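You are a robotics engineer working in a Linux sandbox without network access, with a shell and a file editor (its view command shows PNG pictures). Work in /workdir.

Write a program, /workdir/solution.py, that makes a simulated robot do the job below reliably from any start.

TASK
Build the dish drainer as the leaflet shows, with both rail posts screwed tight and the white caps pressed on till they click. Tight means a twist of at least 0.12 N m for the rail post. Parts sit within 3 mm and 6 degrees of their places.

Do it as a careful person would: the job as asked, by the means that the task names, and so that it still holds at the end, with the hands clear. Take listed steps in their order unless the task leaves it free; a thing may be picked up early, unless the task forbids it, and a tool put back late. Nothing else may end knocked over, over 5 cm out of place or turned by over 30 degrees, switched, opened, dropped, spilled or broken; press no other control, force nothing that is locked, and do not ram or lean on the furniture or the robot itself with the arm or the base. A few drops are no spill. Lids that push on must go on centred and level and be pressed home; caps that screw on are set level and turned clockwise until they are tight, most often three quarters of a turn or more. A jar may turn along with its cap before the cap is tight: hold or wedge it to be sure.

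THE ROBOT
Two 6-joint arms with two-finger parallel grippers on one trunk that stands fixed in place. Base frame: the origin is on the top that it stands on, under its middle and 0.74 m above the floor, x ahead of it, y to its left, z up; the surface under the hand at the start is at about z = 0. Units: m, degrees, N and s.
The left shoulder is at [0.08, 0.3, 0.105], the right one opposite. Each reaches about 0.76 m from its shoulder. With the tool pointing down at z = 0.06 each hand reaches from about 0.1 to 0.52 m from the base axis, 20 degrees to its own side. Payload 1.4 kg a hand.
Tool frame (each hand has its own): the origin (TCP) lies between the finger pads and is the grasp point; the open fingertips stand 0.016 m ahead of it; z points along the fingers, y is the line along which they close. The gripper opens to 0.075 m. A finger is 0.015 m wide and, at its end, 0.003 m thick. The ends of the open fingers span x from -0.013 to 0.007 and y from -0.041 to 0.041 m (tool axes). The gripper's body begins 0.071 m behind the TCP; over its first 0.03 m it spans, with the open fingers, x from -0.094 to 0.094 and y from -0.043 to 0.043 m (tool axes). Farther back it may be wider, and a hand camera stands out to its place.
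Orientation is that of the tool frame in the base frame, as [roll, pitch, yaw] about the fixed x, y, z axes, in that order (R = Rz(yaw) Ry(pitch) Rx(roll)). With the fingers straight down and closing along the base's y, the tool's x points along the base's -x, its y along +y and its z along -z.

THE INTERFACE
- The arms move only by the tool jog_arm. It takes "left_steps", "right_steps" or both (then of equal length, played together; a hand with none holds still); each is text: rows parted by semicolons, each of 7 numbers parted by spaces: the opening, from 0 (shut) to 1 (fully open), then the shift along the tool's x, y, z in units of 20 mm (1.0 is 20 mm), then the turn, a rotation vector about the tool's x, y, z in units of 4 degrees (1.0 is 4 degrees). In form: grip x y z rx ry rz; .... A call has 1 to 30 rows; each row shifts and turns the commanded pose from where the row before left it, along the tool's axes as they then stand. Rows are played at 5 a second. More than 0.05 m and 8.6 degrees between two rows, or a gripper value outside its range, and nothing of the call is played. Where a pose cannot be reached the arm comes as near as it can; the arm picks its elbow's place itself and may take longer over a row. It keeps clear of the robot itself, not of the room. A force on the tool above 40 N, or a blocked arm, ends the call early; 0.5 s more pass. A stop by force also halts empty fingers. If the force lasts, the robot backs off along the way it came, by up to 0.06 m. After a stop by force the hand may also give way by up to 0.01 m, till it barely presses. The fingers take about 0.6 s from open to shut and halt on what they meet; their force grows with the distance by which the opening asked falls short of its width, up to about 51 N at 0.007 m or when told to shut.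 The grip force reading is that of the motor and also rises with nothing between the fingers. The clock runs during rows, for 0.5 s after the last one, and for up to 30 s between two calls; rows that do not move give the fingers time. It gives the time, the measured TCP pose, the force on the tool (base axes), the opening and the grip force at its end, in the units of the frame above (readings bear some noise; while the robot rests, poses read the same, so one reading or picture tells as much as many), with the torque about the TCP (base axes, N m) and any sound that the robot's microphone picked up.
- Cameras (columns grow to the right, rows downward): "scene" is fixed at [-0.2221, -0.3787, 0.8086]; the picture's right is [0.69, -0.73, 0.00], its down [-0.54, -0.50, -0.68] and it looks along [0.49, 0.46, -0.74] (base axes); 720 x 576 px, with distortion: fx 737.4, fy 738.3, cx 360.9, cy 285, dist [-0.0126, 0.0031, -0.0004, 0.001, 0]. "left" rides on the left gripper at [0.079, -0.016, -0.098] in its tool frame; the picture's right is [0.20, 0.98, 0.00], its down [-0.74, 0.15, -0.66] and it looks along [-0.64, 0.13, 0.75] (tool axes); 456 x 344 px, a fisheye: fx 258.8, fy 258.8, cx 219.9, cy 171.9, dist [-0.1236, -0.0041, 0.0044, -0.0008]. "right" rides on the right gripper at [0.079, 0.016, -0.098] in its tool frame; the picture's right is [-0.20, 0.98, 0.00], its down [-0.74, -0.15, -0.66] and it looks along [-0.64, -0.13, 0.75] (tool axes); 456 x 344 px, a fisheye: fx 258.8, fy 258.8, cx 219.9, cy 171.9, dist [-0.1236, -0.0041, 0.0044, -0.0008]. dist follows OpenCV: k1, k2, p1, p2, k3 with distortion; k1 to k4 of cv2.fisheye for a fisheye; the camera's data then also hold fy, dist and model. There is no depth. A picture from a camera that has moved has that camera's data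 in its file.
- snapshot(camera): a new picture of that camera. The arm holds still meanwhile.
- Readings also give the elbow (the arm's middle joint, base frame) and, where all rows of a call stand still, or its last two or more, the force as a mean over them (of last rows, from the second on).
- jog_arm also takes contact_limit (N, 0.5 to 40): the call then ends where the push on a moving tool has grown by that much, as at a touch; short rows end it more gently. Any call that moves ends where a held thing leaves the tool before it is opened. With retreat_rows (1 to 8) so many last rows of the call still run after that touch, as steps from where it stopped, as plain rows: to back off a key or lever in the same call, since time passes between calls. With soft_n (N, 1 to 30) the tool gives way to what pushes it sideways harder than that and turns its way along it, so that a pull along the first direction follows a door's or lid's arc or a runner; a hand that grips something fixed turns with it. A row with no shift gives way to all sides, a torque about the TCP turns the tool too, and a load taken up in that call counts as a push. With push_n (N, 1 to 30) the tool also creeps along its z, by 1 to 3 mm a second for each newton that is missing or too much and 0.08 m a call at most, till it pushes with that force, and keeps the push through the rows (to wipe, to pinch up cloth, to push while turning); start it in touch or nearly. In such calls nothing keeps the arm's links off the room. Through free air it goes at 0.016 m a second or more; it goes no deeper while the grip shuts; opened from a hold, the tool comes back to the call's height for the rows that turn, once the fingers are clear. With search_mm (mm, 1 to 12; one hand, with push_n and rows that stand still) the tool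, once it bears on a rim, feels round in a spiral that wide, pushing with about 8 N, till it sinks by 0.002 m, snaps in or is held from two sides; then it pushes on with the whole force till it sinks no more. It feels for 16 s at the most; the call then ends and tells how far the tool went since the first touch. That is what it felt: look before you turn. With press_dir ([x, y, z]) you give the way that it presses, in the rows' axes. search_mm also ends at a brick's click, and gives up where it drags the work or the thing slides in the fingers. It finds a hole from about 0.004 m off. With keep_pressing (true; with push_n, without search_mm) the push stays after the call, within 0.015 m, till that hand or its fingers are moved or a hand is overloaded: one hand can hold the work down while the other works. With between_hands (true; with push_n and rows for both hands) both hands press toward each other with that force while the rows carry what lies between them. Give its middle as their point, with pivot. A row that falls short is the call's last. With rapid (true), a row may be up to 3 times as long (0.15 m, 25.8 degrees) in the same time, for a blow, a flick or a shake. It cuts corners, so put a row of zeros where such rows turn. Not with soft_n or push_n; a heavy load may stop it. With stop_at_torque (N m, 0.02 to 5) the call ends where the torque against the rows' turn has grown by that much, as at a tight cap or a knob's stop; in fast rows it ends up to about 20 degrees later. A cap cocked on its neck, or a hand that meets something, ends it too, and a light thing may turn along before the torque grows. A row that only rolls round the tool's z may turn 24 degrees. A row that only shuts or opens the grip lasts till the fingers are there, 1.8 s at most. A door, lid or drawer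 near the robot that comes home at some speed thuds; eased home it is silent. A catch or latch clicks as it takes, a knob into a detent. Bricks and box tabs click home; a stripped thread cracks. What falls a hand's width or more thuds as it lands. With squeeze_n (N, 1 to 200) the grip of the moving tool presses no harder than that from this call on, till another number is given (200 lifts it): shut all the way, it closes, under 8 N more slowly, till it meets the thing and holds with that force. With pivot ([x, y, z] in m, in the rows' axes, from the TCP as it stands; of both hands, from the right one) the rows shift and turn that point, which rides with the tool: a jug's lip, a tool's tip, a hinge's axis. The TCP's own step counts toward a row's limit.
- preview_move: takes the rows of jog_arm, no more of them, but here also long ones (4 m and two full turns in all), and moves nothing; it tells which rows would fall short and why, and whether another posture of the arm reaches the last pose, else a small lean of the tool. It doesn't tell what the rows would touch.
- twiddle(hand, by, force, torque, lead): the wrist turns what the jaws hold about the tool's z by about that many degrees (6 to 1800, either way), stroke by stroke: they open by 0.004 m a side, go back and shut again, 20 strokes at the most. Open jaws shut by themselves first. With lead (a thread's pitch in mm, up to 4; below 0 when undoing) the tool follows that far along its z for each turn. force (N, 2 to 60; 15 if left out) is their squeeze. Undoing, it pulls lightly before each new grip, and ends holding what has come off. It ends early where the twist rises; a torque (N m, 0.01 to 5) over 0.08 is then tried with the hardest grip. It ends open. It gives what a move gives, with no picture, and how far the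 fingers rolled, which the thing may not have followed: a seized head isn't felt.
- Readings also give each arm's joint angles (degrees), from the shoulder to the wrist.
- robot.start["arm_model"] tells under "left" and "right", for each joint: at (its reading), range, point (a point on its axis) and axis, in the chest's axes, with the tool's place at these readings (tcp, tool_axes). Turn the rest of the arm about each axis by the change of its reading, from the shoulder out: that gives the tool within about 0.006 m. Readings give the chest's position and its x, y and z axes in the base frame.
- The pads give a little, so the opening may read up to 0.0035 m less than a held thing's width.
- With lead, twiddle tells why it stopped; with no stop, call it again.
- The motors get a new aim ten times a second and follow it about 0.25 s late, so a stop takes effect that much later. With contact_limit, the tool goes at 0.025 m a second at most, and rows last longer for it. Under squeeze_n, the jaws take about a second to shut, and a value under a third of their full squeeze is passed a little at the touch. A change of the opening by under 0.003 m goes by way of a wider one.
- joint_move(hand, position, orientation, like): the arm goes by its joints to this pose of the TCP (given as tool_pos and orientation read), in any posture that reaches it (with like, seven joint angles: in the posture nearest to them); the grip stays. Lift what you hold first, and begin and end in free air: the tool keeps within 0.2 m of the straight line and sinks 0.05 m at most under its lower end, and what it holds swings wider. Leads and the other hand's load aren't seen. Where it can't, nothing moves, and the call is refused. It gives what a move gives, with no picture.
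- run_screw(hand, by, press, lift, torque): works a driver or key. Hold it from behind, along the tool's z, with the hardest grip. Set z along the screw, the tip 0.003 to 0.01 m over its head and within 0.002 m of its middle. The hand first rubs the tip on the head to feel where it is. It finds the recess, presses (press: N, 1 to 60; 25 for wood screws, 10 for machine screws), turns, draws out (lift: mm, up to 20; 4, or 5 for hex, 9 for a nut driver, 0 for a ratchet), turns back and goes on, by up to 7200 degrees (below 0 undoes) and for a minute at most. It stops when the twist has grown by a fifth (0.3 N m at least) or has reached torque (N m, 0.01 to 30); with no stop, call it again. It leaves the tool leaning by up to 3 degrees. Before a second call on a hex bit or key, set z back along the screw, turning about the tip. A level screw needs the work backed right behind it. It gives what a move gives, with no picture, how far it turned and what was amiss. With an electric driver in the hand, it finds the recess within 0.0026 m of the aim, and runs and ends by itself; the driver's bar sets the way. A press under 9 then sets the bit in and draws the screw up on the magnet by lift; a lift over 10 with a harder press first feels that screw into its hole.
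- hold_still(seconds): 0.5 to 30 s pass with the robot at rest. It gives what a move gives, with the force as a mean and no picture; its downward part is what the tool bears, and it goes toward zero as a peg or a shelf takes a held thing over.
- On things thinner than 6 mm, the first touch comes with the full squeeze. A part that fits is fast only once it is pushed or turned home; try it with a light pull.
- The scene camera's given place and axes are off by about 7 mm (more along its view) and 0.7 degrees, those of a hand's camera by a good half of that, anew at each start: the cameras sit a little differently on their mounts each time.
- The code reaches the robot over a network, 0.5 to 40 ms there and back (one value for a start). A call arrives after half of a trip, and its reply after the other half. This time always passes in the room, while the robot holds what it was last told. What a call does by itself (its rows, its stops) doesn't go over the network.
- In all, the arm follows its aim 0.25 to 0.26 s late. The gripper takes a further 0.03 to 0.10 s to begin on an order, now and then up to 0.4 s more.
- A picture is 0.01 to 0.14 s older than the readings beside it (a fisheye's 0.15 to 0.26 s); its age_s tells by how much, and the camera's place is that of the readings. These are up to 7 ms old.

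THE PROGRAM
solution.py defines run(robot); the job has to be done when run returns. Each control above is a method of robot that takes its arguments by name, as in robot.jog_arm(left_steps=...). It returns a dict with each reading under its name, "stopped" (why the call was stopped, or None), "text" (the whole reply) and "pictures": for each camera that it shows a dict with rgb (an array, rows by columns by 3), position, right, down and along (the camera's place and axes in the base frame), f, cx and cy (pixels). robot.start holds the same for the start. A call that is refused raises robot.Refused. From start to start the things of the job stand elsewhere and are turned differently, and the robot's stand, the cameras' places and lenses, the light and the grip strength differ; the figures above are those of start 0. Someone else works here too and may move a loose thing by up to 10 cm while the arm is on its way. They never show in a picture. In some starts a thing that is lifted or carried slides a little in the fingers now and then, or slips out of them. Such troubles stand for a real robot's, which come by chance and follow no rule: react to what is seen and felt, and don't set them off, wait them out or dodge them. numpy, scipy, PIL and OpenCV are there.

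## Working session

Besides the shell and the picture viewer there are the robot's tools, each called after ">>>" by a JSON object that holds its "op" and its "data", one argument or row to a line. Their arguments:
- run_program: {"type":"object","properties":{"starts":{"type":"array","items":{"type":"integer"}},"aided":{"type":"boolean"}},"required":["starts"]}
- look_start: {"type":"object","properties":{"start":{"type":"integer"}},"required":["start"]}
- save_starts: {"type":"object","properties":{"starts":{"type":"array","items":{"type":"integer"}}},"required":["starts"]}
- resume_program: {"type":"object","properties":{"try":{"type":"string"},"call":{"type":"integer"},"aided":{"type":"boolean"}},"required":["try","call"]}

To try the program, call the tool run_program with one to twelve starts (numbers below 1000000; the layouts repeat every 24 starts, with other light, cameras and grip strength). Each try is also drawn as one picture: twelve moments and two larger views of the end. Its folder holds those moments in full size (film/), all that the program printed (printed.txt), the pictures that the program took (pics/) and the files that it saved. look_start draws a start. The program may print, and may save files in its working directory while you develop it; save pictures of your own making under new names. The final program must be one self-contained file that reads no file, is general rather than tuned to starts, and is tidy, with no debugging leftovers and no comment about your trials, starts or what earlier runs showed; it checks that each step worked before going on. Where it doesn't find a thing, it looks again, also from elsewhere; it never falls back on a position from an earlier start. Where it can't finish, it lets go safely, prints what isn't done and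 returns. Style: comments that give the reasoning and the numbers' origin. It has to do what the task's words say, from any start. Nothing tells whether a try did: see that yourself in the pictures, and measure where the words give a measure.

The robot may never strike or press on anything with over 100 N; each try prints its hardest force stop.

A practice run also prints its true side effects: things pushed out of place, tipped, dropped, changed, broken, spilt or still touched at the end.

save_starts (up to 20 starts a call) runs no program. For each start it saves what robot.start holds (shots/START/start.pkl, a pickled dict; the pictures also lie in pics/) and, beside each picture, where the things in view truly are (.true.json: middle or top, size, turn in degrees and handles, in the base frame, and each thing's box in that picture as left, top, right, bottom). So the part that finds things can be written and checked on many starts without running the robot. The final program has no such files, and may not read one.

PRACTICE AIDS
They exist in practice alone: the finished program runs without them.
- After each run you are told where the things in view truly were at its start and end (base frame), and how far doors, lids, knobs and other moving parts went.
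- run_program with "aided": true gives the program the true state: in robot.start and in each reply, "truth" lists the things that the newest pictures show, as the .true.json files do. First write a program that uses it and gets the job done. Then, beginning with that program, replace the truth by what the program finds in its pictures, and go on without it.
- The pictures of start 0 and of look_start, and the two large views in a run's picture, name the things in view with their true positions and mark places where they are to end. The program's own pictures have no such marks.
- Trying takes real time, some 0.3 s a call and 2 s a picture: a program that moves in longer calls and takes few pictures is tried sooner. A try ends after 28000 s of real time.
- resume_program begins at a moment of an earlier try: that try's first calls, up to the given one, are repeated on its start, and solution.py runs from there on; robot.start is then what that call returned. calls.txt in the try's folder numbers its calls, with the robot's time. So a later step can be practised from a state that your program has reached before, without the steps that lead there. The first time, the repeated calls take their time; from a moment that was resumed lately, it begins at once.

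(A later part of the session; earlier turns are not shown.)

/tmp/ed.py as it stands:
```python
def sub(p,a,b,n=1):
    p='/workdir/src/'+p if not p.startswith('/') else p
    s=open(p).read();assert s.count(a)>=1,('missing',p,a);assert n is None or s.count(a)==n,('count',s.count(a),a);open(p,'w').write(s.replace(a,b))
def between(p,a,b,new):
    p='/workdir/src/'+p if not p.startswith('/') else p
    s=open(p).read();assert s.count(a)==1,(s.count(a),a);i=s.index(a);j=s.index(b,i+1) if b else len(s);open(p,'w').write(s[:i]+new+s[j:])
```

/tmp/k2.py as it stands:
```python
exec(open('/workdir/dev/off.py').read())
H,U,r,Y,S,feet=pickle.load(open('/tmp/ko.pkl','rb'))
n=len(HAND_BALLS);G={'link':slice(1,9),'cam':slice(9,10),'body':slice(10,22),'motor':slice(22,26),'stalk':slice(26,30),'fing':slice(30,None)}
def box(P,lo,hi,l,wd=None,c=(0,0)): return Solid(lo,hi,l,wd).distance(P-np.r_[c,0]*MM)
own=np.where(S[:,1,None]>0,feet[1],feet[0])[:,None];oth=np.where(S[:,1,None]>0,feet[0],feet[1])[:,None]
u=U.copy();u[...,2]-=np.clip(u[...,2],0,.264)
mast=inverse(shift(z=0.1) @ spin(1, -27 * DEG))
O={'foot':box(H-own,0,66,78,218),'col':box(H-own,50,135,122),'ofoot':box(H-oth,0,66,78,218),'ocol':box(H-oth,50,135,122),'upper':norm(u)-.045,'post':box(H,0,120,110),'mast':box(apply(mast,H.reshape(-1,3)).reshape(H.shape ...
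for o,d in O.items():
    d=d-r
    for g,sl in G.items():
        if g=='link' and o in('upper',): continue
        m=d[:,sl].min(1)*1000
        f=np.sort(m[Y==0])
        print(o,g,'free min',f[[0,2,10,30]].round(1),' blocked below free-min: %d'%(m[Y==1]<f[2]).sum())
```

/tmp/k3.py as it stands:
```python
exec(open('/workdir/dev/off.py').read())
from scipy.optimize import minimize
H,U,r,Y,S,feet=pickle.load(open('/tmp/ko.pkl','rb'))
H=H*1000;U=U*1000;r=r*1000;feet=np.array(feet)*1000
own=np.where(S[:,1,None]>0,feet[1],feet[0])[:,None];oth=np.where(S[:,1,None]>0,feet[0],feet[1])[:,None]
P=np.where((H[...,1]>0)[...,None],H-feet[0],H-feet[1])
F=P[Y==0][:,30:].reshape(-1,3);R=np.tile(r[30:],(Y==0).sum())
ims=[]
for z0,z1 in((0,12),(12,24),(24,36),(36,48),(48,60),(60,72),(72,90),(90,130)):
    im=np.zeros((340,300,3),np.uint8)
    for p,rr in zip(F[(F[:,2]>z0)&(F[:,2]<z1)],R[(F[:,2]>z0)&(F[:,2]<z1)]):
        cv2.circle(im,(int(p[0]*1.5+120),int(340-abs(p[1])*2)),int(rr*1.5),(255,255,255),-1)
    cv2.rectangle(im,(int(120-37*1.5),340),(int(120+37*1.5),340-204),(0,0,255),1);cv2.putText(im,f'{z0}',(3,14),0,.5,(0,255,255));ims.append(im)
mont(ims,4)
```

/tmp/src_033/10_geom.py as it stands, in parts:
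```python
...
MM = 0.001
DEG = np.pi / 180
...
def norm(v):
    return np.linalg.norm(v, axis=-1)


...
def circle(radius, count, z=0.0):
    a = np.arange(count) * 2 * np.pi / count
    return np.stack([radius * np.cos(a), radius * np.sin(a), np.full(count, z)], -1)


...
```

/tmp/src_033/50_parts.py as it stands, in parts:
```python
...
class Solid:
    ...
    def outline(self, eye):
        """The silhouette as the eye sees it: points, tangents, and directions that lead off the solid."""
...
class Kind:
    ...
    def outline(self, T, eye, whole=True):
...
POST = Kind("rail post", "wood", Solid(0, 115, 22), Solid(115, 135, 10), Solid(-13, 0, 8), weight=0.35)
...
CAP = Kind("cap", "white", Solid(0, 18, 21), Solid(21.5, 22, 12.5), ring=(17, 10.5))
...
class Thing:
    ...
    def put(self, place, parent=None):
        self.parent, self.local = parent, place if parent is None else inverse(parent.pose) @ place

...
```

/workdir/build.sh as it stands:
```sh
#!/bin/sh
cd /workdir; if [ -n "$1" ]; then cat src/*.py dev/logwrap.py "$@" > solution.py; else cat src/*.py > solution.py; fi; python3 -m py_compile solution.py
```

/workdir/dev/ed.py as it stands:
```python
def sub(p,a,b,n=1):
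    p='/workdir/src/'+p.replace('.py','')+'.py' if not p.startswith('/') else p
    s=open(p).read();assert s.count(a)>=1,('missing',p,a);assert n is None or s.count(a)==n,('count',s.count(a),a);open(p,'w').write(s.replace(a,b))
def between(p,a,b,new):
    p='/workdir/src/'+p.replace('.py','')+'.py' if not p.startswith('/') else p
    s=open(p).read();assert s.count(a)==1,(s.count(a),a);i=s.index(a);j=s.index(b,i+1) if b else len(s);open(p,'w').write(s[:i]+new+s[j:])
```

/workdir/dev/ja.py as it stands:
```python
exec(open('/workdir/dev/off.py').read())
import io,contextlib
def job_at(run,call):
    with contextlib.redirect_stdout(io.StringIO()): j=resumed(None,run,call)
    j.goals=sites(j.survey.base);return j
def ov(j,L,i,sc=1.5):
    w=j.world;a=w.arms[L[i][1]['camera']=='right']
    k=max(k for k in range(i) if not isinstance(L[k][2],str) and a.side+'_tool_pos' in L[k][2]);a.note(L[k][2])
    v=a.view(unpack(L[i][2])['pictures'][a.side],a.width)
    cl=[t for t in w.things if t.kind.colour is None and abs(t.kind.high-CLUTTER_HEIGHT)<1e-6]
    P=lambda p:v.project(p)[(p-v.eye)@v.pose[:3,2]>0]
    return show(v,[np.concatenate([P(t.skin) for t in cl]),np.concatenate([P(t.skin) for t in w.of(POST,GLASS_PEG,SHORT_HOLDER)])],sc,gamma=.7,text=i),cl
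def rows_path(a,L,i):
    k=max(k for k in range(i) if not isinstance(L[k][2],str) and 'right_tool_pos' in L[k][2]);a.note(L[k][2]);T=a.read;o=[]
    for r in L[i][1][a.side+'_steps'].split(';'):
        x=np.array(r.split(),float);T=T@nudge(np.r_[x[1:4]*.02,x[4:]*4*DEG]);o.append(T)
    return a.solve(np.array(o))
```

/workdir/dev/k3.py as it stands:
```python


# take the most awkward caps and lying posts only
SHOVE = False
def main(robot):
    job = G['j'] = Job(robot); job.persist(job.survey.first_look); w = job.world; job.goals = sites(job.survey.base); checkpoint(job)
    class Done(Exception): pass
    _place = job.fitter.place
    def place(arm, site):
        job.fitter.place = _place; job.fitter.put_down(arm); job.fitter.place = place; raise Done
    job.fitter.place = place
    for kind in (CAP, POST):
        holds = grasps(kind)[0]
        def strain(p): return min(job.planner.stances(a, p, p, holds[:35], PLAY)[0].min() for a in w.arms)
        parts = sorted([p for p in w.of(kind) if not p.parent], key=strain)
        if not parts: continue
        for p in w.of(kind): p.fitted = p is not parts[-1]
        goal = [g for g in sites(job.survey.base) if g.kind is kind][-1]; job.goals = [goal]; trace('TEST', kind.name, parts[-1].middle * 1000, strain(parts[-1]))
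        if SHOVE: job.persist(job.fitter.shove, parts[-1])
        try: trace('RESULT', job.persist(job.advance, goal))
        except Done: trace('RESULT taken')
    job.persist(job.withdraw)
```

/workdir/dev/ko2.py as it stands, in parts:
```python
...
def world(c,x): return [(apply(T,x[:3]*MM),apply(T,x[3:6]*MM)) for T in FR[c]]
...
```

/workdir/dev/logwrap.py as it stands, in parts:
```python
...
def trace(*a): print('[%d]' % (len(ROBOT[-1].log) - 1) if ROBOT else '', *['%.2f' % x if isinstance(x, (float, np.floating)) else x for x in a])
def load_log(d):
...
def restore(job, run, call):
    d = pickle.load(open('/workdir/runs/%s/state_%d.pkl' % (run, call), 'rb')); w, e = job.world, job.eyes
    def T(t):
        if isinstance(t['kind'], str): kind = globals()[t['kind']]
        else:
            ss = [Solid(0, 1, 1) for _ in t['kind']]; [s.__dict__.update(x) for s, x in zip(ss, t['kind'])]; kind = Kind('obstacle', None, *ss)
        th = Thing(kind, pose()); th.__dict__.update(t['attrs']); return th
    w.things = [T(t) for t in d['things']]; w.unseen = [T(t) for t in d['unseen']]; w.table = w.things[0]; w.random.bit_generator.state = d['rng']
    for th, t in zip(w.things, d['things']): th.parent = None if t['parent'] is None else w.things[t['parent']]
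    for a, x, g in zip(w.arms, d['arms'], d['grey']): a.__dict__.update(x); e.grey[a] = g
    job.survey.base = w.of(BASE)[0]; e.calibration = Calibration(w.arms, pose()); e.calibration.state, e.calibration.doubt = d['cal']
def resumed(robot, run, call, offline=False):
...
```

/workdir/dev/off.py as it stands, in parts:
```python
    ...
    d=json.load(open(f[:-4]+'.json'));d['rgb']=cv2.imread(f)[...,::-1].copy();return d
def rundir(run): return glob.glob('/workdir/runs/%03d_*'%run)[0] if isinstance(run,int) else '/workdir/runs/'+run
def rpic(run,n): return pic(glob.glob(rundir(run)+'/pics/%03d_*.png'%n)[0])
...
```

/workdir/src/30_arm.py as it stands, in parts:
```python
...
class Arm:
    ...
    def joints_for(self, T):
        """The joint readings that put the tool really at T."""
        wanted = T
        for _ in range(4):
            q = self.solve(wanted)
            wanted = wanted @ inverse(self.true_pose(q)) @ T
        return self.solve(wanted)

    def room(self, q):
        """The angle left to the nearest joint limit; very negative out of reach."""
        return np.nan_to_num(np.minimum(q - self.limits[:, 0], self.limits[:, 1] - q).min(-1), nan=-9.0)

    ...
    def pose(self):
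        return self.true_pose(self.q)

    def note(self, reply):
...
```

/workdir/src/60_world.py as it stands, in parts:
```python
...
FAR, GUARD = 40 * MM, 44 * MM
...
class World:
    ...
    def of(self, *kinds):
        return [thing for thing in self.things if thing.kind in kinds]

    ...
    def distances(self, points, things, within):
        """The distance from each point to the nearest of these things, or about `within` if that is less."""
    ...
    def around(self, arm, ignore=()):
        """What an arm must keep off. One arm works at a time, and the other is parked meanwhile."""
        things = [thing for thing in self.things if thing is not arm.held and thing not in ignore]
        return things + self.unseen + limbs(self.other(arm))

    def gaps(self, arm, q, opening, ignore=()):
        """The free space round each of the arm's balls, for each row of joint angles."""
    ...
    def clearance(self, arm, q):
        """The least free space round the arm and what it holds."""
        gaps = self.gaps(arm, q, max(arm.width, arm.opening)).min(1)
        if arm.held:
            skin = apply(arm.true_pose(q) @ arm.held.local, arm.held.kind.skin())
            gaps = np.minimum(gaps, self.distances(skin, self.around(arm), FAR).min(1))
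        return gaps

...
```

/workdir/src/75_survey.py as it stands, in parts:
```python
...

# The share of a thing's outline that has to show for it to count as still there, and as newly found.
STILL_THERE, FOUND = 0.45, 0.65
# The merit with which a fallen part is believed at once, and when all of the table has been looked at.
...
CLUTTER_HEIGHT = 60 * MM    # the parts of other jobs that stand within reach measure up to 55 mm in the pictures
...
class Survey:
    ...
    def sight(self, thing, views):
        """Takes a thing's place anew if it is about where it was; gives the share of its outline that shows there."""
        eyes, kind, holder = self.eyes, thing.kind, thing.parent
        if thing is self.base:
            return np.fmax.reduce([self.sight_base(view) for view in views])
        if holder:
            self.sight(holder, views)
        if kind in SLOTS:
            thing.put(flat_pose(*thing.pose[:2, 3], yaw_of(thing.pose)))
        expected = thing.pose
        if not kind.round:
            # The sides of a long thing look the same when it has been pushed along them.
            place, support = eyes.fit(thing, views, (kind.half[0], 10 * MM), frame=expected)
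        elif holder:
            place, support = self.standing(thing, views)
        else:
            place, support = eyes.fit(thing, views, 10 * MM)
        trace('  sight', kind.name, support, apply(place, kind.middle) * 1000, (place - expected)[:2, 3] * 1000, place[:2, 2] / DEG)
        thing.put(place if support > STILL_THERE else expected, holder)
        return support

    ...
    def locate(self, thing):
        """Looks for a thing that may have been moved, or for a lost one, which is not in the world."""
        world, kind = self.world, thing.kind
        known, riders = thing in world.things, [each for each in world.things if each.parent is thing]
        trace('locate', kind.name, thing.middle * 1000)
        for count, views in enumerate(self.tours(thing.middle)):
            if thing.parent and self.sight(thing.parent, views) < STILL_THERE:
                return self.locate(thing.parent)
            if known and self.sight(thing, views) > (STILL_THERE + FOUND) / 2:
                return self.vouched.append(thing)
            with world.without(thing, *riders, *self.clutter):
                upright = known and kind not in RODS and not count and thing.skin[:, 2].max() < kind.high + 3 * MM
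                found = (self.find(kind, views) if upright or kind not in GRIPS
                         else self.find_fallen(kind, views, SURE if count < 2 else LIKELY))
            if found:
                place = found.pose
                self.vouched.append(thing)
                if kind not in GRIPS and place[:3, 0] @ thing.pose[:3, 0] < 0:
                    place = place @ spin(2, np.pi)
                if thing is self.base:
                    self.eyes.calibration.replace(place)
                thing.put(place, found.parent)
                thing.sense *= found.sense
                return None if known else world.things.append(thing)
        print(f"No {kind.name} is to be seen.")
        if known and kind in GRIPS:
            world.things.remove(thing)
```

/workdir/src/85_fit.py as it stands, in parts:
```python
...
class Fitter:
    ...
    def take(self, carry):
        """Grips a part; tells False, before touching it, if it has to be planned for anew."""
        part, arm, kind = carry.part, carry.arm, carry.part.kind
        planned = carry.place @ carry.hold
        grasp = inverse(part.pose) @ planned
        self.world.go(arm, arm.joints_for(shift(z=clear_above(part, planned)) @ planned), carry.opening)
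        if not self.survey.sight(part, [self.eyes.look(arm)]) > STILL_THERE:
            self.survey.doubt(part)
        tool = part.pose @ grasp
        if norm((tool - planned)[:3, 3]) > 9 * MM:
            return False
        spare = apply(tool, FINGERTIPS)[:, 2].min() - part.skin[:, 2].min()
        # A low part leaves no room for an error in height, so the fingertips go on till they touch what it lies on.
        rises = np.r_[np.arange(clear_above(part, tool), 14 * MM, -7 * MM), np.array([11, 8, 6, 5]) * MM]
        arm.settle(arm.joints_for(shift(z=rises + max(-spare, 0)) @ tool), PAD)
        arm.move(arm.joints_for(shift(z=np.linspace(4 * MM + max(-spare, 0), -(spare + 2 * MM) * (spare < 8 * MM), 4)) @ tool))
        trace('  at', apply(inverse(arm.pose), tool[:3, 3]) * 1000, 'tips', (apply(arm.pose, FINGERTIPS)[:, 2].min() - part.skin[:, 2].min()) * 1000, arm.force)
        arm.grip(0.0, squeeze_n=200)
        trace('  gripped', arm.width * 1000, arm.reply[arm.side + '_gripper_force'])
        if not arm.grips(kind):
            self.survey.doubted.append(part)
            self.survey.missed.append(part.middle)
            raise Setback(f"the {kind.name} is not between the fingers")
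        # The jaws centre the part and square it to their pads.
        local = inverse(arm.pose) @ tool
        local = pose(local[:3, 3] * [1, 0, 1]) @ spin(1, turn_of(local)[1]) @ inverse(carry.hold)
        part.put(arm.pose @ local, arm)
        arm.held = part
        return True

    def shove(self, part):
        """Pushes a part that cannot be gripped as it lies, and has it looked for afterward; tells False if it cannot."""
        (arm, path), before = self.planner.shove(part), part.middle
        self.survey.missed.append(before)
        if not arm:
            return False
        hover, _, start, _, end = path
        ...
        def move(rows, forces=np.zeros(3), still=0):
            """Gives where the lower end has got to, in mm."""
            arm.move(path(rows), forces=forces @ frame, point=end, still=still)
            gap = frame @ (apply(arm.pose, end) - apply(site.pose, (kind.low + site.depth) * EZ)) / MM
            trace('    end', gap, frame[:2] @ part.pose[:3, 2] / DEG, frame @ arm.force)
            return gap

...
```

```bash
cd /workdir; cat src/30_arm*
```

```text
# ---------------------------------------------------------------- the arms
# Joints here: azimuth, shoulder, elbow, wrist pitch, side tilt (0 when straight), roll.

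DOWN = pose(turn=np.diag([-1.0, 1.0, -1.0]))
MAX_OPENING = 75 * MM
LINK_RADIUS, LINK_BALLS = 45 * MM, 9
PARKED = np.array([0, -25, 45, 70, 0, 0]) * DEG     # the hand high over its own side of the table
# Each joint is a spring toward its aim (N m per radian). Friction holds it back by a fixed angle and by a share of its
# load, as if a force acted at the hand's middle; a little of the hand's weight is not carried; damping holds a joint
# back by a share of what it covers in a row. All of this comes from comparing aims with readings.
STIFFNESS = np.array([80, 80, 80, 10, 10, 10.0])
FRICTION = np.array([0.32, 0.0, 0.05, 0.45, 0.62, 0.55]) * DEG
LOAD_FRICTION, SAG = np.array([0, 4.1, 4.1, 1.0, 1.0, 0]), 0.45      # N
HAND_MIDDLE = np.array([-0.04, 0, -0.11])
LAG = np.array([0.3, 0.3, 0.3, 0.75, 0.75, 0.75])
TURN_BACK = np.array([0.35, 0.9, 0.9, 0.8, 0.8, 0.8])      # the share of its friction at which a joint turns back
# One finger's edges in mm (tool x, distance from its pad's face, tool z), fitted to hand camera pictures:
# down the sloping far side, round the tip, and up the outside of the straight near side.
FINGER = np.array([(-56.4, 2.6, -43.8), (-17.2, -0.1, -0.9), (-4.2, -0.2, 13.8), (5.2, 0.0, 14.2),
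                   (7.0, 2.1, 14.7), (7.1, 7.1, -13.5), (7.1, 21.6, -48.5), (4.1, 25.8, -52.2)]) * MM
FINGER_SAMPLES = (8, 5, 2, 1, 6, 8, 3)
# What makes the true hand differ from the one that is read, with the likely size of each: joint zeros,
# sag of four joints under gravity, link lengths, the foot's place and lean, the hand's place and lean.
ERROR_SPREAD = np.r_[np.array([1, 1.5, 1.5, 2.5, 2.5, 2.5]) * DEG, [1.0 * DEG] * 4, [2 * MM] * 3,
                     [6 * MM] * 3, [0.7 * DEG] * 2, [1 * MM] * 3, [0.25 * DEG] * 2]


def tool_pose(position, azimuth, pitch):
    """The hand pointing down, then pitched so that its fingers point toward the azimuth; the jaws stay level."""
    return pose(position) @ spin(2, azimuth) @ spin(1, -np.asarray(pitch)) @ DOWN


def finger_outline(opening):
    points, tangents, outward = [], [], []
    for side in (1, -1):
        corners = (FINGER + [0, opening / 2, 0]) * [1, side, 1]
        middle = np.array([-4 * MM, side * (opening / 2 + 4 * MM), -15 * MM])
        for a, b, count in zip(corners, corners[1:], FINGER_SAMPLES):
            points.append(np.linspace(a, b, count + 2)[1:-1])
            tangents.append(np.tile(unit(b - a), (count, 1)))
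            outward.append(unit(points[-1] - middle))
    return np.concatenate(points), np.concatenate(tangents), np.concatenate(outward)


def finger_balls():
    """Balls (x, distance from the pad's face, z, radius) that cover one finger, a wedge that thickens upward."""
    levels = [(13, -6, 2.5), (6, -11, 2.5), (-2, -18, 2.7), (-10, -25, 3.3), (-19, -33, 4.7), (-30, -44, 7),
              (-43, -56, 10), (-58, -94, 13)]
    return np.array([(x, r, z, r) for z, far, r in levels
                     for x in np.linspace(far + r, 7 - r, int((7 - far - 2 * r) / max(1.8 * r, 8.5)) + 2)]) * MM


FINGER_BALLS = finger_balls()
# The rest of the hand in mm, measured in pictures of it: body, motor, cable box and the camera's stalk.
HAND_BALLS = np.array([(x, y, -74, 17) for x in (-79, -55, -32, -8) for y in (-28, 0, 28)]
                      + [(-44, 0, z, 34) for z in (-110, -145, -180)] + [(-84, 0, -98, 18)]
                      + [(x, 0, -120, 12) for x in (0, 20, 40, 60)]) * MM


def row(step, opening):
    numbers = np.r_[min(opening / MAX_OPENING, 1), step[:3, 3] / 0.02, turn_of(step) / (4 * DEG)]
    return " ".join(f"{number:.5f}" for number in numbers)


class Setback(Exception):
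    """A step did not work out; the caller may look again and retry."""


class Arm:
    """One arm: its geometry, its calibration, and the calls that move it."""

    def __init__(self, robot, side):
        self.robot, self.side = robot, side
        model = robot.start["arm_model"][side]
        points = np.array(model["point"]) + robot.start["chest position"]
        at, ranges = np.array(model["at"]) * DEG, np.array(model["range"]) * DEG
        self.foot = np.r_[points[0, :2], 0.0]
        self.shoulder = shift(norm((points[1] - points[0])[:2]), 0, points[1, 2])
        upper, fore = points[3] - points[1], points[4] - points[3]
        tilt_axis = np.array(model["axis"][5])
        wrist = points[5] + tilt_axis * (tilt_axis @ (points[4] - points[5]))
        self.lengths = np.array([norm(upper), norm(fore), norm(wrist - points[4])])
        self.elbow_bend = np.arccos(unit(fore)[2]) - at[1] - at[3]
        self.reach = pose(np.array(model["tool_axes"]) @ (model["tcp"] - wrist + robot.start["chest position"]))
        self.limits = np.array([np.sort(ranges[0] * model["axis"][0][2]), ranges[1], ranges[3], ranges[4],
                                ranges[5] - np.pi / 2, ranges[6]])
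        # Rows are poses, so keep off the straight elbow and the sideways wrist, where poses leave joints open.
        self.limits[2, 0], self.limits[4] = 12 * DEG - self.elbow_bend, (-70 * DEG, 70 * DEG)
        self.error = np.zeros(len(ERROR_SPREAD))
        self.held, self.strain, self.clicked, self.balks = None, np.zeros(6), False, 0
        self.note(robot.start)
        self.mount = inverse(self.read) @ View(robot.start["pictures"][side]).pose
        self.aim, self.opening = self.q.copy(), MAX_OPENING

    def frames(self, q, longer=np.zeros(3)):
        """Poses of the shoulder, elbow, wrist pitch joint, wrist centre and tool."""
        q, (upper, fore, hand) = np.moveaxis(np.asarray(q), -1, 0), self.lengths + longer
        shoulder = pose(self.foot) @ spin(2, q[0]) @ self.shoulder @ spin(1, q[1])
        elbow = shoulder @ shift(z=upper) @ spin(1, q[2] + self.elbow_bend)
        knuckle = elbow @ shift(z=fore) @ spin(1, q[3] - self.elbow_bend - np.pi)
        wrist = knuckle @ shift(z=-hand)
        return shoulder, elbow, knuckle, wrist, wrist @ spin(0, q[4]) @ spin(2, q[5]) @ DOWN @ self.reach

    def solve(self, T):
        """The joints at which the tool reads T; not-a-number where that is out of reach."""
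        W = T @ inverse(self.reach) @ DOWN
        centre = W[..., :3, 3] - self.foot
        azimuth = np.arctan2(centre[..., 1], centre[..., 0])
        R = spin(2, -azimuth) @ W
        lean = np.arctan2(R[..., 0, 2], R[..., 2, 2])
        tilt, roll = -np.arcsin(np.clip(R[..., 1, 2], -1, 1)), np.arctan2(R[..., 1, 0], R[..., 1, 1])
        upper, fore, hand = self.lengths
        out = norm(centre[..., :2]) + hand * np.sin(lean) - self.shoulder[0, 3]
        up = centre[..., 2] + hand * np.cos(lean) - self.shoulder[2, 3]
        cosine = (out ** 2 + up ** 2 - upper ** 2 - fore ** 2) / (2 * upper * fore)
        bend = np.arccos(np.where(np.abs(cosine) < 1, cosine, np.nan))
        shoulder = np.arctan2(out, up) - np.arctan2(fore * np.sin(bend), upper + fore * np.cos(bend))
        elbow = bend - self.elbow_bend
        return np.stack([azimuth, shoulder, elbow, wrap(lean + np.pi - shoulder - elbow), tilt, roll], -1)

    def true_pose(self, q, error=None):
        """Where the tool really is when the joints read q."""
        e = self.error if error is None else error
        shoulder, elbow, knuckle, wrist, tool = self.frames(q)
        weight = apply(tool, HAND_MIDDLE)
        sag = np.zeros(np.shape(q))
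        for joint, frame, axis, span in ((1, shoulder, 1, 0.3), (2, elbow, 1, 0.3), (3, knuckle, 1, 0.1),
                                         (4, wrist, 0, 0.06)):
            lever = np.cross(weight - frame[..., :3, 3], -EZ)
            sag[..., joint] = e[5 + joint] * (lever * frame[..., :3, axis]).sum(-1) / span
        stand = pose(self.foot) @ nudge(np.r_[e[13:18], 0]) @ pose(-self.foot)
        return stand @ self.frames(q + e[:6] + sag, e[10:13])[-1] @ nudge(np.r_[e[18:23], 0])

    def joints_for(self, T):
        """The joint readings that put the tool really at T."""
        wanted = T
        for _ in range(4):
            q = self.solve(wanted)
            wanted = wanted @ inverse(self.true_pose(q)) @ T
        return self.solve(wanted)

    def room(self, q):
        """The angle left to the nearest joint limit; very negative out of reach."""
        return np.nan_to_num(np.minimum(q - self.limits[:, 0], self.limits[:, 1] - q).min(-1), nan=-9.0)

    def balls(self, q, opening):
        """Centres and radii of balls that cover the arm; those of the links come first."""
        shoulder, elbow, knuckle, wrist, _ = self.frames(q + self.error[:6])
        fingers = FINGER_BALLS + [0, opening / 2, 0, 0]
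        camera = np.r_[apply(self.mount, -0.017 * EZ), 0.024]
        hand = np.r_[[camera], HAND_BALLS, fingers, fingers * [1, -1, 1, 1]]
        links = [apply(shoulder, np.outer([0.2], EZ)), apply(elbow, np.outer(np.linspace(0, self.lengths[1], 6), EZ)),
                 apply(wrist, np.outer([0.04, 0.075], EX))]
        return (np.concatenate(links + [apply(self.true_pose(q), hand[:, :3])], -2),
                np.r_[[LINK_RADIUS] * 7, 0.036, 0.036, hand[:, 3]])

    def rates(self, q, point):
        """How a point that rides with the tool shifts with each joint."""
        places = apply(self.frames(q + 1e-5 * np.eye(7, 6, -1))[-1], point)
        return (places[1:] - places[0]).T / 1e-5

    def give(self, point):
        """How far a point of the tool gives way for each newton on it, as a matrix in base axes."""
        rates = self.rates(self.q, point)
        return rates @ (rates / STIFFNESS).T

    @property
    def pose(self):
        return self.true_pose(self.q)

    def note(self, reply):
        self.angles, self.posture = reply[self.side + "_orientation"], reply[self.side + "_joint angles"]
        self.read = pose(reply[self.side + "_tool_pos"], Rotation.from_euler("xyz", self.angles, degrees=True).as_matrix())
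        self.q = self.solve(self.read)
        self.width = reply[self.side + "_gripper_width"]
        self.twist = reply[self.side + "_wrist_torque"][2]
        self.clicked |= "snap" in (reply.get("heard") or "")
        self.force, self.reply = np.array(reply[self.side + "_ft_force"]), reply  # trace
        return reply

    def grips(self, kind):
        """Whether the shut jaws stand as far apart as such a thing is wide; the pads give by about 1.5 mm."""
        return abs(self.width + 1.5 * MM - kind.width) < 3 * MM

    def rows(self, path, opening=None):
        """The jog rows that lead the aim through these joint angles, one row for each unless it is too long."""
        if opening is not None:
            self.opening = opening
        rows = []
        for q in path:
            step = inverse(self.frames(self.aim)[-1]) @ self.frames(q)[-1]
            count = int(max(norm(step[:3, 3]) / 0.04, norm(turn_of(step)) / (8 * DEG))) + 1
            T = self.frames(np.linspace(self.aim, q, count + 1))[-1]
            rows += [row(step, self.opening) for step in inverse(T[:-1]) @ T[1:]]
            self.aim = np.array(q)
        return rows

    def jog(self, rows, **options):
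        for first in range(0, len(rows), 30):
            reply = self.note(self.robot.jog_arm(**{self.side + "_steps": ";".join(rows[first:first + 30])}, **options))
            self.balks = self.balks + 1 if reply["stopped"] or "out of reach" in reply["text"] else 0
            if self.balks:
                self.aim, self.strain = self.q.copy(), np.zeros(6)
                self.anchor()
                raise Setback(f"the {self.side} arm was held up ({reply['stopped'] or 'out of reach'})")

    def loads(self, q):
        """By what angles friction holds each joint back there, and by what angles weight bends it."""
        lever = self.rates(q, HAND_MIDDLE)[2] / STIFFNESS
        sag = SAG * lever
        if self.held:
            sag += self.held.kind.weight * self.rates(q, apply(self.held.local, self.held.kind.middle))[2] / STIFFNESS
        return FRICTION + LOAD_FRICTION * np.abs(lever), sag

    def within_limits(self, path, point):
        """Where a path passes the wrist's limits a little, the hand stays askew, with a point of the tool in place."""
        if self.room(path).min() < -8 * DEG:
            raise Setback(f"the {self.side} hand cannot reach there")
        kept = np.clip(path, *(self.limits + [DEG, -DEG]).T)
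        for k in np.flatnonzero((kept != path).any(1)):
            rates = self.rates(kept[k], point)
            kept[k, :3] += np.linalg.pinv(rates[:, :3], 0.1) @ rates @ (path[k] - kept[k])
        return kept

    def aims(self, path, last, way=0, forces=np.zeros(3), point=np.zeros(3)):
        """Aims that run ahead of a path by the joints' friction and lag, and by the strain of their springs, which is also given."""
        aims = []
        for q, following, force in zip(path, np.r_[path[1:], path[-1:]], np.broadcast_to(forces, (len(path), 3))):
            (friction, sag), moves = self.loads(q), np.abs(q - last) > 0.1 * DEG
            way, last = np.where(moves, np.sign(q - last), way), np.where(moves, q, last)
            strain = sag + force @ self.rates(q, point) / STIFFNESS
            aims.append(np.clip(q + way * friction + LAG * (following - q) + strain, *self.limits.T))
        return aims, strain

    def move(self, path, still=0, forces=np.zeros(3), point=np.zeros(3)):
        """Leads the joints through a path, a row for each entry, while a point of the tool pushes with these forces."""
        way = np.clip((self.aim - self.strain - self.q) / (self.loads(self.q)[0] + 1e-6), -1, 1)
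        aims, self.strain = self.aims(self.within_limits(path, point), self.q, way, forces, point)
        self.jog(self.rows(aims + aims[-1:] * still))

    def settle(self, path, point):
        """Follows a path through free air, then corrects by the readings till a point of the tool is where it should be.

        A joint that has to turn back gets less than its full friction added, so that it stops short rather than beyond.
        """
        self.move(path, still=1, point=point)
        q, friction = self.within_limits(path, point)[-1], self.loads(path[-1])[0]
        for count in range(3):
            miss = q - self.q
            trace('      settle', count, self.rates(q, point) @ miss * 1000, miss / DEG)
            if norm(self.rates(q, point) @ miss * [1, 1, 0.3]) < 0.8 * MM:
                break
            pull = np.maximum(np.sign(miss) * (self.aim - self.strain - self.q), TURN_BACK * friction)
            aim = np.where(np.abs(miss) > 0.08 * DEG, q + self.strain + np.sign(miss) * pull, self.aim)
            self.jog(self.rows([np.clip(aim, *self.limits.T)] * 2))

    def grip(self, opening, **options):
        """Sets the jaws. The springs are slackened first, or the hand would jump as it lets go."""
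        self.strain = SAG * self.rates(self.q, HAND_MIDDLE)[2] / STIFFNESS
        self.jog(self.rows([self.q + self.strain]) + self.rows([self.aim] * 2, opening), **options)

    def anchor(self):
        """Sets the aim to where the arm is. Rows are relative, so the aim drifts by millimetres over many calls."""
        with suppress(self.robot.Refused):
            reply = self.robot.joint_move(hand=self.side, position=self.read[:3, 3].tolist(),
                                          orientation=self.angles, like=self.posture)
            self.aim, self.strain = self.q.copy(), np.zeros(6)
            self.note(reply)

    def view(self, picture, width):
        """A picture of this hand's camera with the calibrated pose, and with the gripper blanked out."""
        view = View(picture)
        view.arm, view.q, view.pose = self, self.q, self.mount
        for side in (1, -1):
            rim = (np.r_[FINGER, [(0.007, 0.028, -0.075), (-0.08, 0, -0.075)]] + [0, width / 2, 0]) * [1, side, 1]
            pad = np.array([(0.007, 0, 0.014), (0.007, 0, -0.075)]) + [0, side * width / 2, 0]
            for corners in (rim, np.r_[pad, rim[[8, 7, 6, 5, 4]]], np.r_[pad, rim[[9, 0, 1, 2]]]):
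                edge = np.linspace(corners, np.roll(corners, -1, 0), 6, axis=1).reshape(-1, 3)
                polygon = [np.round(view.project(edge)).astype(np.int32)]
                cv2.polylines(cv2.fillPoly(view.open, polygon, 0), polygon, True, 0, 5)
        body = view.project(np.linspace((0.007, -0.075, -0.059), (0.007, 0.075, -0.059), 20))
        cv2.fillPoly(view.open, [np.r_[body, body[[-1, 0]] + [0, 400]].astype(np.int32)], 0)
        view.pose = self.pose @ self.mount
        return view

    def look(self):
        reply = self.robot.snapshot(camera=self.side)
        self.clicked |= "snap" in (reply.get("heard") or "")
        return self.view(reply["pictures"][self.side], self.width)

    def find_mount(self, picture):
        """Finds how the camera really sits on the hand, from where the fingers show in its picture."""
        view = View(picture)
        view.pose = inverse(self.read) @ view.pose
        dark = -np.log(view.smooth.max(2) + 10)
        points, tangents, outward = finger_outline(self.width)

        def moved(x):
            return pose(view.eye) @ nudge(x) @ pose(-view.eye)

        shifts = grid(*[np.arange(-12, 12.1, 1.2) * MM] * 3)
        start = shifts[contrast(view, (points, tangents, outward), shifts, dark).argmax()]
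        x, _, hits = fit_edges(view, lambda x: (apply(moved(x), points), tangents, outward),
                               [4 * MM] * 3 + [0.25 * DEG] * 3, dark, (3, 2, 1.5), np.r_[start, 0, 0, 0])
        if hits.mean() > 0.7:
            self.mount = inverse(moved(x)) @ view.pose
        return hits.mean() > 0.7
```

```bash
cd /workdir; cat > /tmp/a.py <<'E'
exec(open('/workdir/dev/ja.py').read())
for run,st,call in (('038_start44',102,126),):
    j=job_at(run,st);w=j.world;L=load_log('/workdir/runs/'+run);a=w.arms[1];a.note(L[call][2])
    post=min(w.of(POST),key=lambda p:norm(p.middle-[.243,-.32,.01]))
    cl=[t for t in w.things if t.kind.colour is None and abs(t.kind.high-CLUTTER_HEIGHT)<1e-6]
    print([(t.middle*1000,t.kind.width*1000) for t in cl]); print(post.pose[:3,3]*1000,post.pose[:3,2], a.pose)
    post.put(post.pose,a);a.held=post;a.opening=0
    print(w.distances(post.skin,cl,FAR).min()*1000)
    sh=np.r_[[[0,0,.012]],circle(.015,12,.012)]
    q=a.joints_for(pose(sh)@a.pose)
    others=[t for t in w.around(a) if t is not w.table and t not in cl]
    print(np.c_[sh,w.distances(post.skin+sh[:,None],cl,FAR).min(1),w.distances(post.skin+sh[:,None],others,FAR).min(1),w.gaps(a,q,a.width).min(1),w.clearance(a,q)]*1000, a.room(q)/DEG)
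E
./build.sh dev/k2.py; python3 /tmp/a.py; sed -n 1,60p dev/off.py; cat src/10_geom*
```

```text
[(array([ 177.5, -357.5,   30. ]), np.float64(65.0)), (array([ 297.5, -357.5,   30. ]), np.float64(63.63961030678927)), (array([ 452.5, -427.5,   30. ]), np.float64(50.0)), (array([ 392.5, -430. ,   30. ]), np.float64(45.0)), (array([ 602.5, -430. ,   30. ]), np.float64(45.0)), (array([ 302.5, -410. ,   30. ]), np.float64(43.01162633521313)), (array([ 280., -440.,   30.]), np.float64(25.0))]
[ 185.8  -326.78   10.98] [ 0.99  0.12 -0.  ] [[-0.97 -0.11 -0.21  0.26]
 [ 0.01  0.85 -0.53 -0.32]
 [ 0.24 -0.51 -0.82  0.02]
 [ 0.    0.    0.    1.  ]]
-8.715249834416843
[[  0.     0.    12.    -8.72  20.28  -0.12  -8.72]
 [ 15.     0.    12.    -4.36  22.03  -4.64  -4.64]
 [ 12.99   7.5   12.     2.12  14.81   3.06   2.12]
 [  7.5   12.99  12.     6.22   7.72   8.13   6.22]
 [  0.    15.    12.     5.54   5.96   7.2    5.54]
 [ -7.5   12.99  12.     2.42   5.93   8.83   2.42]
 [-12.99   7.5   12.    -2.9   11.94   9.09  -2.9 ]
 [-15.     0.    12.    -9.9   18.13   2.37  -9.9 ]
 [-12.99  -7.5   12.   -17.66  25.89  -4.65 -17.66]
 [ -7.5  -12.99  12.   -23.43  31.86  -9.34 -23.43]
 [ -0.   -15.    12.   -20.91  34.67 -11.66 -20.91]
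 [  7.5  -12.99  12.   -19.09  33.41 -14.17 -19.09]
 [ 12.99  -7.5   12.   -12.04  28.89 -10.83 -12.04]] [19.86 19.19 18.5  18.18 18.28 18.76 19.51 20.35 21.11 21.54 21.49 20.95 20.1 ]
import glob,json,pickle,sys,os,time
sys.path.insert(0,'/workdir')
for _f in sorted(glob.glob('/workdir/src/*.py')): exec(compile(open(_f).read(),_f,'exec'))
from mont import mont
np.set_printoptions(precision=2,suppress=True,linewidth=200)
STARTS=[i for i in range(24) if i not in(18,21)]
def pic(f):
    d=json.load(open(f[:-4]+'.json'));d['rgb']=cv2.imread(f)[...,::-1].copy();return d
def rundir(run): return glob.glob('/workdir/runs/%03d_*'%run)[0] if isinstance(run,int) else '/workdir/runs/'+run
def rpic(run,n): return pic(glob.glob(rundir(run)+'/pics/%03d_*.png'%n)[0])
def spic(s,c): return pic(f'/workdir/shots/{s}/pics/000_{c}.png')
def show(v,sets=(),sc=2,box=None,gamma=1,text=None):
    im=(255*(np.clip(v.rgb[...,::-1],0,255)/255)**gamma).astype(np.uint8);o=np.zeros(2)
    if box is not None:
        x0,y0,x1,y1=[int(b) for b in box];im=cv2.copyMakeBorder(im,300,300,300,300,0)[y0+300:y1+300,x0+300:x1+300];o=np.array([x0,y0])
    im=cv2.resize(im,None,fx=sc,fy=sc,interpolation=cv2.INTER_CUBIC)
    for pts,col in zip(sets,[(0,255,0),(0,0,255),(255,255,0),(255,0,255),(0,255,255),(255,0,0)]*9):
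        for p in np.reshape(pts,(-1,2)):
            if np.all(np.abs(p)<3000): cv2.circle(im,tuple(int(round(c*16)) for c in((p-o+.5)*sc-.5)),16,col,-1,cv2.LINE_AA,4)
    if v.fisheye: im=im[::-1,::-1].copy()
    if text: cv2.putText(im,str(text),(3,14),0,0.5,(0,255,255),1)
    return im
exec(open('/workdir/dev/logwrap.py').read())
def Replay(run,upto=10**9): return Logged(None,load_log(rundir(run))[:upto+1])
def v8():
    V=pickle.load(open('/workdir/dev/v8.pkl','rb'));out={}
    for k,vs in V.items():
        for i,d in enumerate(vs):
            P=d['pose'];v=View(dict(rgb=d['rgb'],f=d['f'][0],fy=d['f'][1],cx=d['c'][0],cy=d['c'][1],model='fisheye',dist=d['dist'],right=P[:3,0],down=P[:3,1],along=P[:3,2],position=P[:3,3]));v.open=d['open'];out[k+str(i)]=v
    return out
def ortho(v,T,u,w,res=0.25,step=10,gamma=0.8):
    """picture of plane T (x right,y up) over ranges u,w in mm"""
    us=np.arange(u[0],u[1],res);ws=np.arange(w[1],w[0],-res)
    P=np.stack(np.broadcast_arrays(us[None],ws[:,None],0.),-1)*MM
    px=v.project(apply(T,P.reshape(-1,3))).reshape(len(ws),len(us),2).astype(np.float32)
    im=cv2.remap(v.rgb,px[...,0],px[...,1],cv2.INTER_CUBIC)[...,::-1];im=(255*(np.clip(im,0,255)/255)**gamma).astype(np.uint8).copy()
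    if step:
        for a in range(int(np.ceil(u[0]/step))*step,int(u[1]),step):
            x=int(round((a-u[0])/res))
            if (a//step)%2==0: cv2.putText(im,str(a),(x-8,10),0,0.35,(0,255,255),1)
            for b in range(int(np.ceil(w[0]/step))*step,int(w[1]),step):
                y=int(round((w[1]-b)/res));cv2.circle(im,(x,y),1,(255,255,0),-1)
                if (b//step)%2==0: cv2.putText(im,str(b),(0,y+4),0,0.35,(0,255,255),1)
    return im
def replay_views(run,*files,quiet=True):
    import io,contextlib
    for f in files: exec(compile(open('/workdir/dev/'+f).read(),f,'exec'),globals())
    ALL=[];_l=Arm.look
    def lk(s,*a,**k): v=_l(s,*a,**k);v.call=len(s.robot.log)-1;ALL.append(v);return v
    Arm.look=lk
    with contextlib.redirect_stdout(io.StringIO() if quiet else sys.stdout):
        try: main(Replay(run))
        except (End,AssertionError): pass
    Arm.look=_l
    return ALL
def side(v,p,u,w,res,step=10):
    d=p-v.eye;az=np.arctan2(d[1],d[0])
    return ortho(v,flat_pose(p[0],p[1],az-np.pi/2,p[2])@spin(0,np.pi/2),u,w,res,step)
def truth(s):
    out={}
from collections import namedtuple
from contextlib import contextmanager, suppress
from itertools import islice, product

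import cv2
import numpy as np
from scipy.ndimage import distance_transform_edt, map_coordinates
from scipy.sparse.csgraph import dijkstra
from scipy.spatial.transform import Rotation

MM = 0.001
DEG = np.pi / 180
EX, EY, EZ = np.eye(3)


# ---------------------------------------------------------------- geometry
# Poses are 4 x 4 matrices; every helper also takes stacks of them.

def norm(v):
    return np.linalg.norm(v, axis=-1)


def unit(v):
    return v / (norm(v)[..., None] + 1e-12)


def wrap(angle):
    return (angle + np.pi) % (2 * np.pi) - np.pi


def ramp(values, low, high):
    return np.clip((values - low) / (high - low), 0, 1)


def pose(position=(0, 0, 0), turn=np.eye(3)):
    position, turn = np.asarray(position, float), np.asarray(turn, float)
    T = np.zeros(np.broadcast_shapes(position.shape[:-1], turn.shape[:-2]) + (4, 4))
    T[..., :3, :3], T[..., :3, 3], T[..., 3, 3] = turn, position, 1
    return T


def shift(x=0.0, y=0.0, z=0.0):
    return pose(np.stack(np.broadcast_arrays(x, y, z), -1))


def spin(axis, angle):
    """A turn about the x (0), y (1) or z (2) axis."""
    i, j = (axis + 1) % 3, (axis + 2) % 3
    T = np.tile(np.eye(4), np.shape(angle) + (1, 1))
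    T[..., i, i] = T[..., j, j] = np.cos(angle)
    T[..., j, i] = np.sin(angle)
    T[..., i, j] = -T[..., j, i]
    return T


def nudge(v):
    """The pose of six numbers: a shift, then a rotation vector."""
    return pose(v[:3], cv2.Rodrigues(np.array(v[3:6], float))[0])


def turn_of(T):
    return Rotation.from_matrix(T[..., :3, :3]).as_rotvec()


def inverse(T):
    back = np.swapaxes(T[..., :3, :3], -1, -2)
    return pose(-(back @ T[..., :3, 3:])[..., 0], back)


def apply(T, points):
    points = np.asarray(points, float)
    if points.ndim == 1:
        return T[..., :3, :3] @ points + T[..., :3, 3]
    return points @ np.swapaxes(T[..., :3, :3], -1, -2) + T[..., None, :3, 3]


def flat_pose(x, y, yaw, z=0.0):
    return shift(x, y, z) @ spin(2, yaw)


def yaw_of(T):
    return np.arctan2(T[..., 1, 0], T[..., 0, 0])


def circle(radius, count, z=0.0):
    a = np.arange(count) * 2 * np.pi / count
    return np.stack([radius * np.cos(a), radius * np.sin(a), np.full(count, z)], -1)


def grid(*axes):
    return np.stack(np.meshgrid(*axes, indexing="ij"), -1).reshape(-1, len(axes))


def jacobian(function, x, step=1e-6):
    value = function(x)
    return value, np.stack([(function(x + step * e) - value) / step for e in np.eye(len(x))], -1)
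```

```bash
cd /workdir; cat > /tmp/b.py <<'E'
import glob,re
rows=[]
for f in sorted(glob.glob('/workdir/runs/03[3-8]_start*/out.txt')):
    L=open(f).read().split('\n')
    for i,l in enumerate(L):
        if re.match(r'\[\d+\] cap (left|right) pitch',l):
            blk=[]
            for m in L[i+1:i+30]:
                if re.match(r'\[\d+\] cap (left|right) pitch',m): break
                blk.append(m)
            s=[m for m in blk[:2] if 'sight cap' in m]
            if not s: continue
            n=[float(x) for x in re.findall(r'-?\d+\.?\d*|nan',s[0].split('cap')[1])]
            h=[m.split('held')[1][:32] for m in blk if ' held ' in m and 'up' not in m][:1]
            sb=[m[:50] for m in blk if 'Setback' in m][:1]
            rows.append((n[0],round((n[4]**2+n[5]**2)**.5,1),f.split('/')[3],l.split()[0],l.split()[4],h,sb))
for r in sorted(rows)[:40]: print(*r)
import numpy as np
print(len(rows), np.percentile([r[1] for r in rows if r[0]>.7],[50,90,100]))
E
python3 /tmp/b.py
```

```text
0.0 0.0 033_start39 [827] 26.00 [] ['Setback: the cap does not show where it was.']
0.4 8.2 038_start5 [66] 42.00 [] ['Setback: the cap does not show where it was.']
0.43 7.9 038_start5 [85] 42.00 [] ['Setback: the left arm was held up (out of reach).']
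0.46 9.4 038_start5 [61] 42.00 [] []
0.49 7.5 038_start92 [100] 34.00 [] ['Setback: the right arm was held up (out of reach).']
0.51 7.3 038_start5 [92] 42.00 [] ['Setback: the left arm was held up (out of reach).']
0.51 7.7 038_start5 [98] 42.00 [' 0.53 [5.96 1.15 0.  ] [-0.  0. '] []
0.69 1.0 033_start32 [801] 42.00 [' 0.65 [ 0.22 -0.41  0.01] [-0. -'] []
0.69 1.3 033_start48 [862] 42.00 [' 0.67 [0.1  2.09 0.03] [ 0.   -0'] []
0.69 2.0 033_start47 [828] 42.00 [' 0.44 [0.03 0.92 0.01] [ 0.   -0'] []
0.71 3.3 033_start40 [802] 42.00 [' 0.35 [ 0.58  1.19 -0.  ] [0.   '] []
0.74 0.2 033_start41 [868] 34.00 [' 0.72 [ 0.83  0.11 -0.04] [ 0.  '] []
0.74 0.3 033_start36 [840] 26.00 [' 0.56 [0.64 0.83 0.02] [-0. -0. '] []
0.74 2.1 033_start32 [838] 42.00 [' 0.63 [0.33 1.02 0.01] [ 0.   -0'] []
0.74 2.8 033_start40 [857] 34.00 [' 0.73 [-0.09  3.06  0.01] [-0. -'] []
0.74 2.8 038_start116 [65] 34.00 [] ['Setback: the right arm was held up (out of reach).']
0.77 3.6 038_start116 [70] 34.00 [' 0.28 [-0.05  2.28  0.01] [ 0.  '] []
0.8 0.5 033_start41 [936] 26.00 [' 0.71 [ 0.41  0.08 -0.02] [-0.  '] []
0.8 0.9 033_start39 [926] 26.00 [' 0.61 [ 0.6   1.22 -0.01] [ 0.  '] []
0.8 0.9 033_start48 [828] 34.00 [' 0.69 [-0.13  2.53  0.01] [-0.  '] []
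0.8 1.0 033_start41 [902] 26.00 [' 0.61 [-0.39  3.47  0.02] [-0.  '] []
0.8 1.3 033_start47 [864] 34.00 [' 0.65 [ 0.05  0.82 -0.02] [0.   '] []
0.8 2.6 033_start43 [822] 34.00 [' 0.57 [-0.17 -0.61 -0.01] [-0.  '] []
0.81 2.5 038_start13 [61] -22.00 [' 0.69 [0.18 1.06 0.01] [-0.   -0'] []
0.83 0.4 033_start39 [850] 26.00 [' 0.42 [0.88 0.27 0.01] [-0.   -0'] []
0.83 2.4 038_start44 [102] -22.00 [' 0.62 [0.21 0.72 0.01] [-0.  0. '] []
0.86 0.7 033_start116 [798] 26.00 [' 0.54 [-0.17 -0.28  0.01] [-0.  '] []
0.86 1.9 033_start116 [834] 26.00 [' 0.42 [0.1  0.47 0.01] [-0. -0. '] []
0.86 2.1 033_start92 [947] 26.00 [' 0.58 [ 1.28 -0.22 -0.02] [ 0.  '] []
0.89 0.1 033_start92 [1371] -14.00 [] ['Setback: the left arm was held up (out of reach).']
0.89 0.2 033_start92 [1241] -14.00 [] ['Setback: the left arm was held up (out of reach).']
0.89 0.3 033_start36 [804] 26.00 [' 0.50 [0.18 0.56 0.01] [ 0.   -0'] []
0.89 0.3 033_start92 [1187] -14.00 [] ['Setback: the left arm was held up (out of reach).']
0.89 0.3 033_start92 [1266] -14.00 [] ['Setback: the left arm was held up (out of reach).']
0.89 0.3 033_start92 [1318] -14.00 [] ['Setback: the left arm was held up (out of reach).']
0.89 0.4 033_start92 [1166] -14.00 [] ['Setback: the left arm was held up (out of reach).']
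0.89 0.4 033_start92 [1197] -14.00 [] ['Setback: the left arm was held up (out of reach).']
0.89 0.5 033_start92 [1112] -14.00 [] ['Setback: the left arm was held up (out of reach).']
0.89 1.6 033_start43 [789] 26.00 [' 0.52 [1.11 0.13 0.02] [-0.   -0'] []
0.89 2.0 033_start38 [884] 26.00 [' 0.71 [-0.27  0.72  0.04] [ 0.  '] []
59 [0.8 2.8 3.6]
```

```bash
cd /workdir; cat > /tmp/e.py <<'E'
exec(open('/workdir/dev/ed.py').read())
sub('75_survey','''# The share of a thing's outline that has to show for it to count as still there, and as newly found.
STILL_THERE, FOUND = 0.45, 0.65''','''# The share of a thing's outline that has to show for it to count as still there, as plainly there, and as newly found.
STILL_THERE, PLAINLY_THERE, FOUND = 0.45, 0.55, 0.65''')
sub('75_survey','''        thing.put(place if support > STILL_THERE else expected, holder)
''','''        # In deep shade, the edges beside a cap make up as much as half of so small an outline.
        thing.put(place if support > (PLAINLY_THERE if kind is CAP else STILL_THERE) else expected, holder)
''')
sub('75_survey','(STILL_THERE + FOUND) / 2','PLAINLY_THERE')
sub('85_fit','''        arm.held = part
        return True
''','''        arm.held = part
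        # A part that lay against something foreign could catch under that as it rises, so it is first drawn aside.
        if self.world.distances(part.skin, self.survey.clutter, FAR).min() < 2 * MM:
            q = arm.joints_for(pose(circle(15 * MM, 12, 12 * MM)) @ arm.pose)
            q = np.r_[[arm.q], q[arm.room(q) > 0]]
            arm.move(np.linspace(arm.q, q[self.world.clearance(arm, q).argmax()], 7)[1:])
            trace('  drawn aside', self.world.clearance(arm, q[:1]) * 1000, self.world.clearance(arm, arm.q[None]) * 1000)
        return True
''')
E
python3 /tmp/e.py; sed -i 's/    job.survey.base = w.of(BASE)\[0\];/    job.survey.clutter = [t for t in w.things if t.kind.colour is None and abs(t.kind.high - CLUTTER_HEIGHT) < 1e-6]; job.survey.base = w.of(BASE)[0];/' dev/logwrap.py; ./build.sh dev/k2.py; (python3 dev/smoke.py 13 0.05 | tail -2) & (python3 dev/smoke.py 9 0.2 | tail -2); wait
```

```text
[] 1338.9999999999977 712 30.308663845062256 Counter()
[] 1977.1999999999935 1078 40.50667881965637 Counter({'Setback: the base does not show where it was.': 3, 'Setback: the cutlery cup is not between the fingers.': 1, 'Setback: the plate peg does not go into its place.': 1, 'Setback: the cap has not clicked.': 1})
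```

```bash
cd /workdir; ./build.sh dev/k3.py
```

```text
(no output)
```

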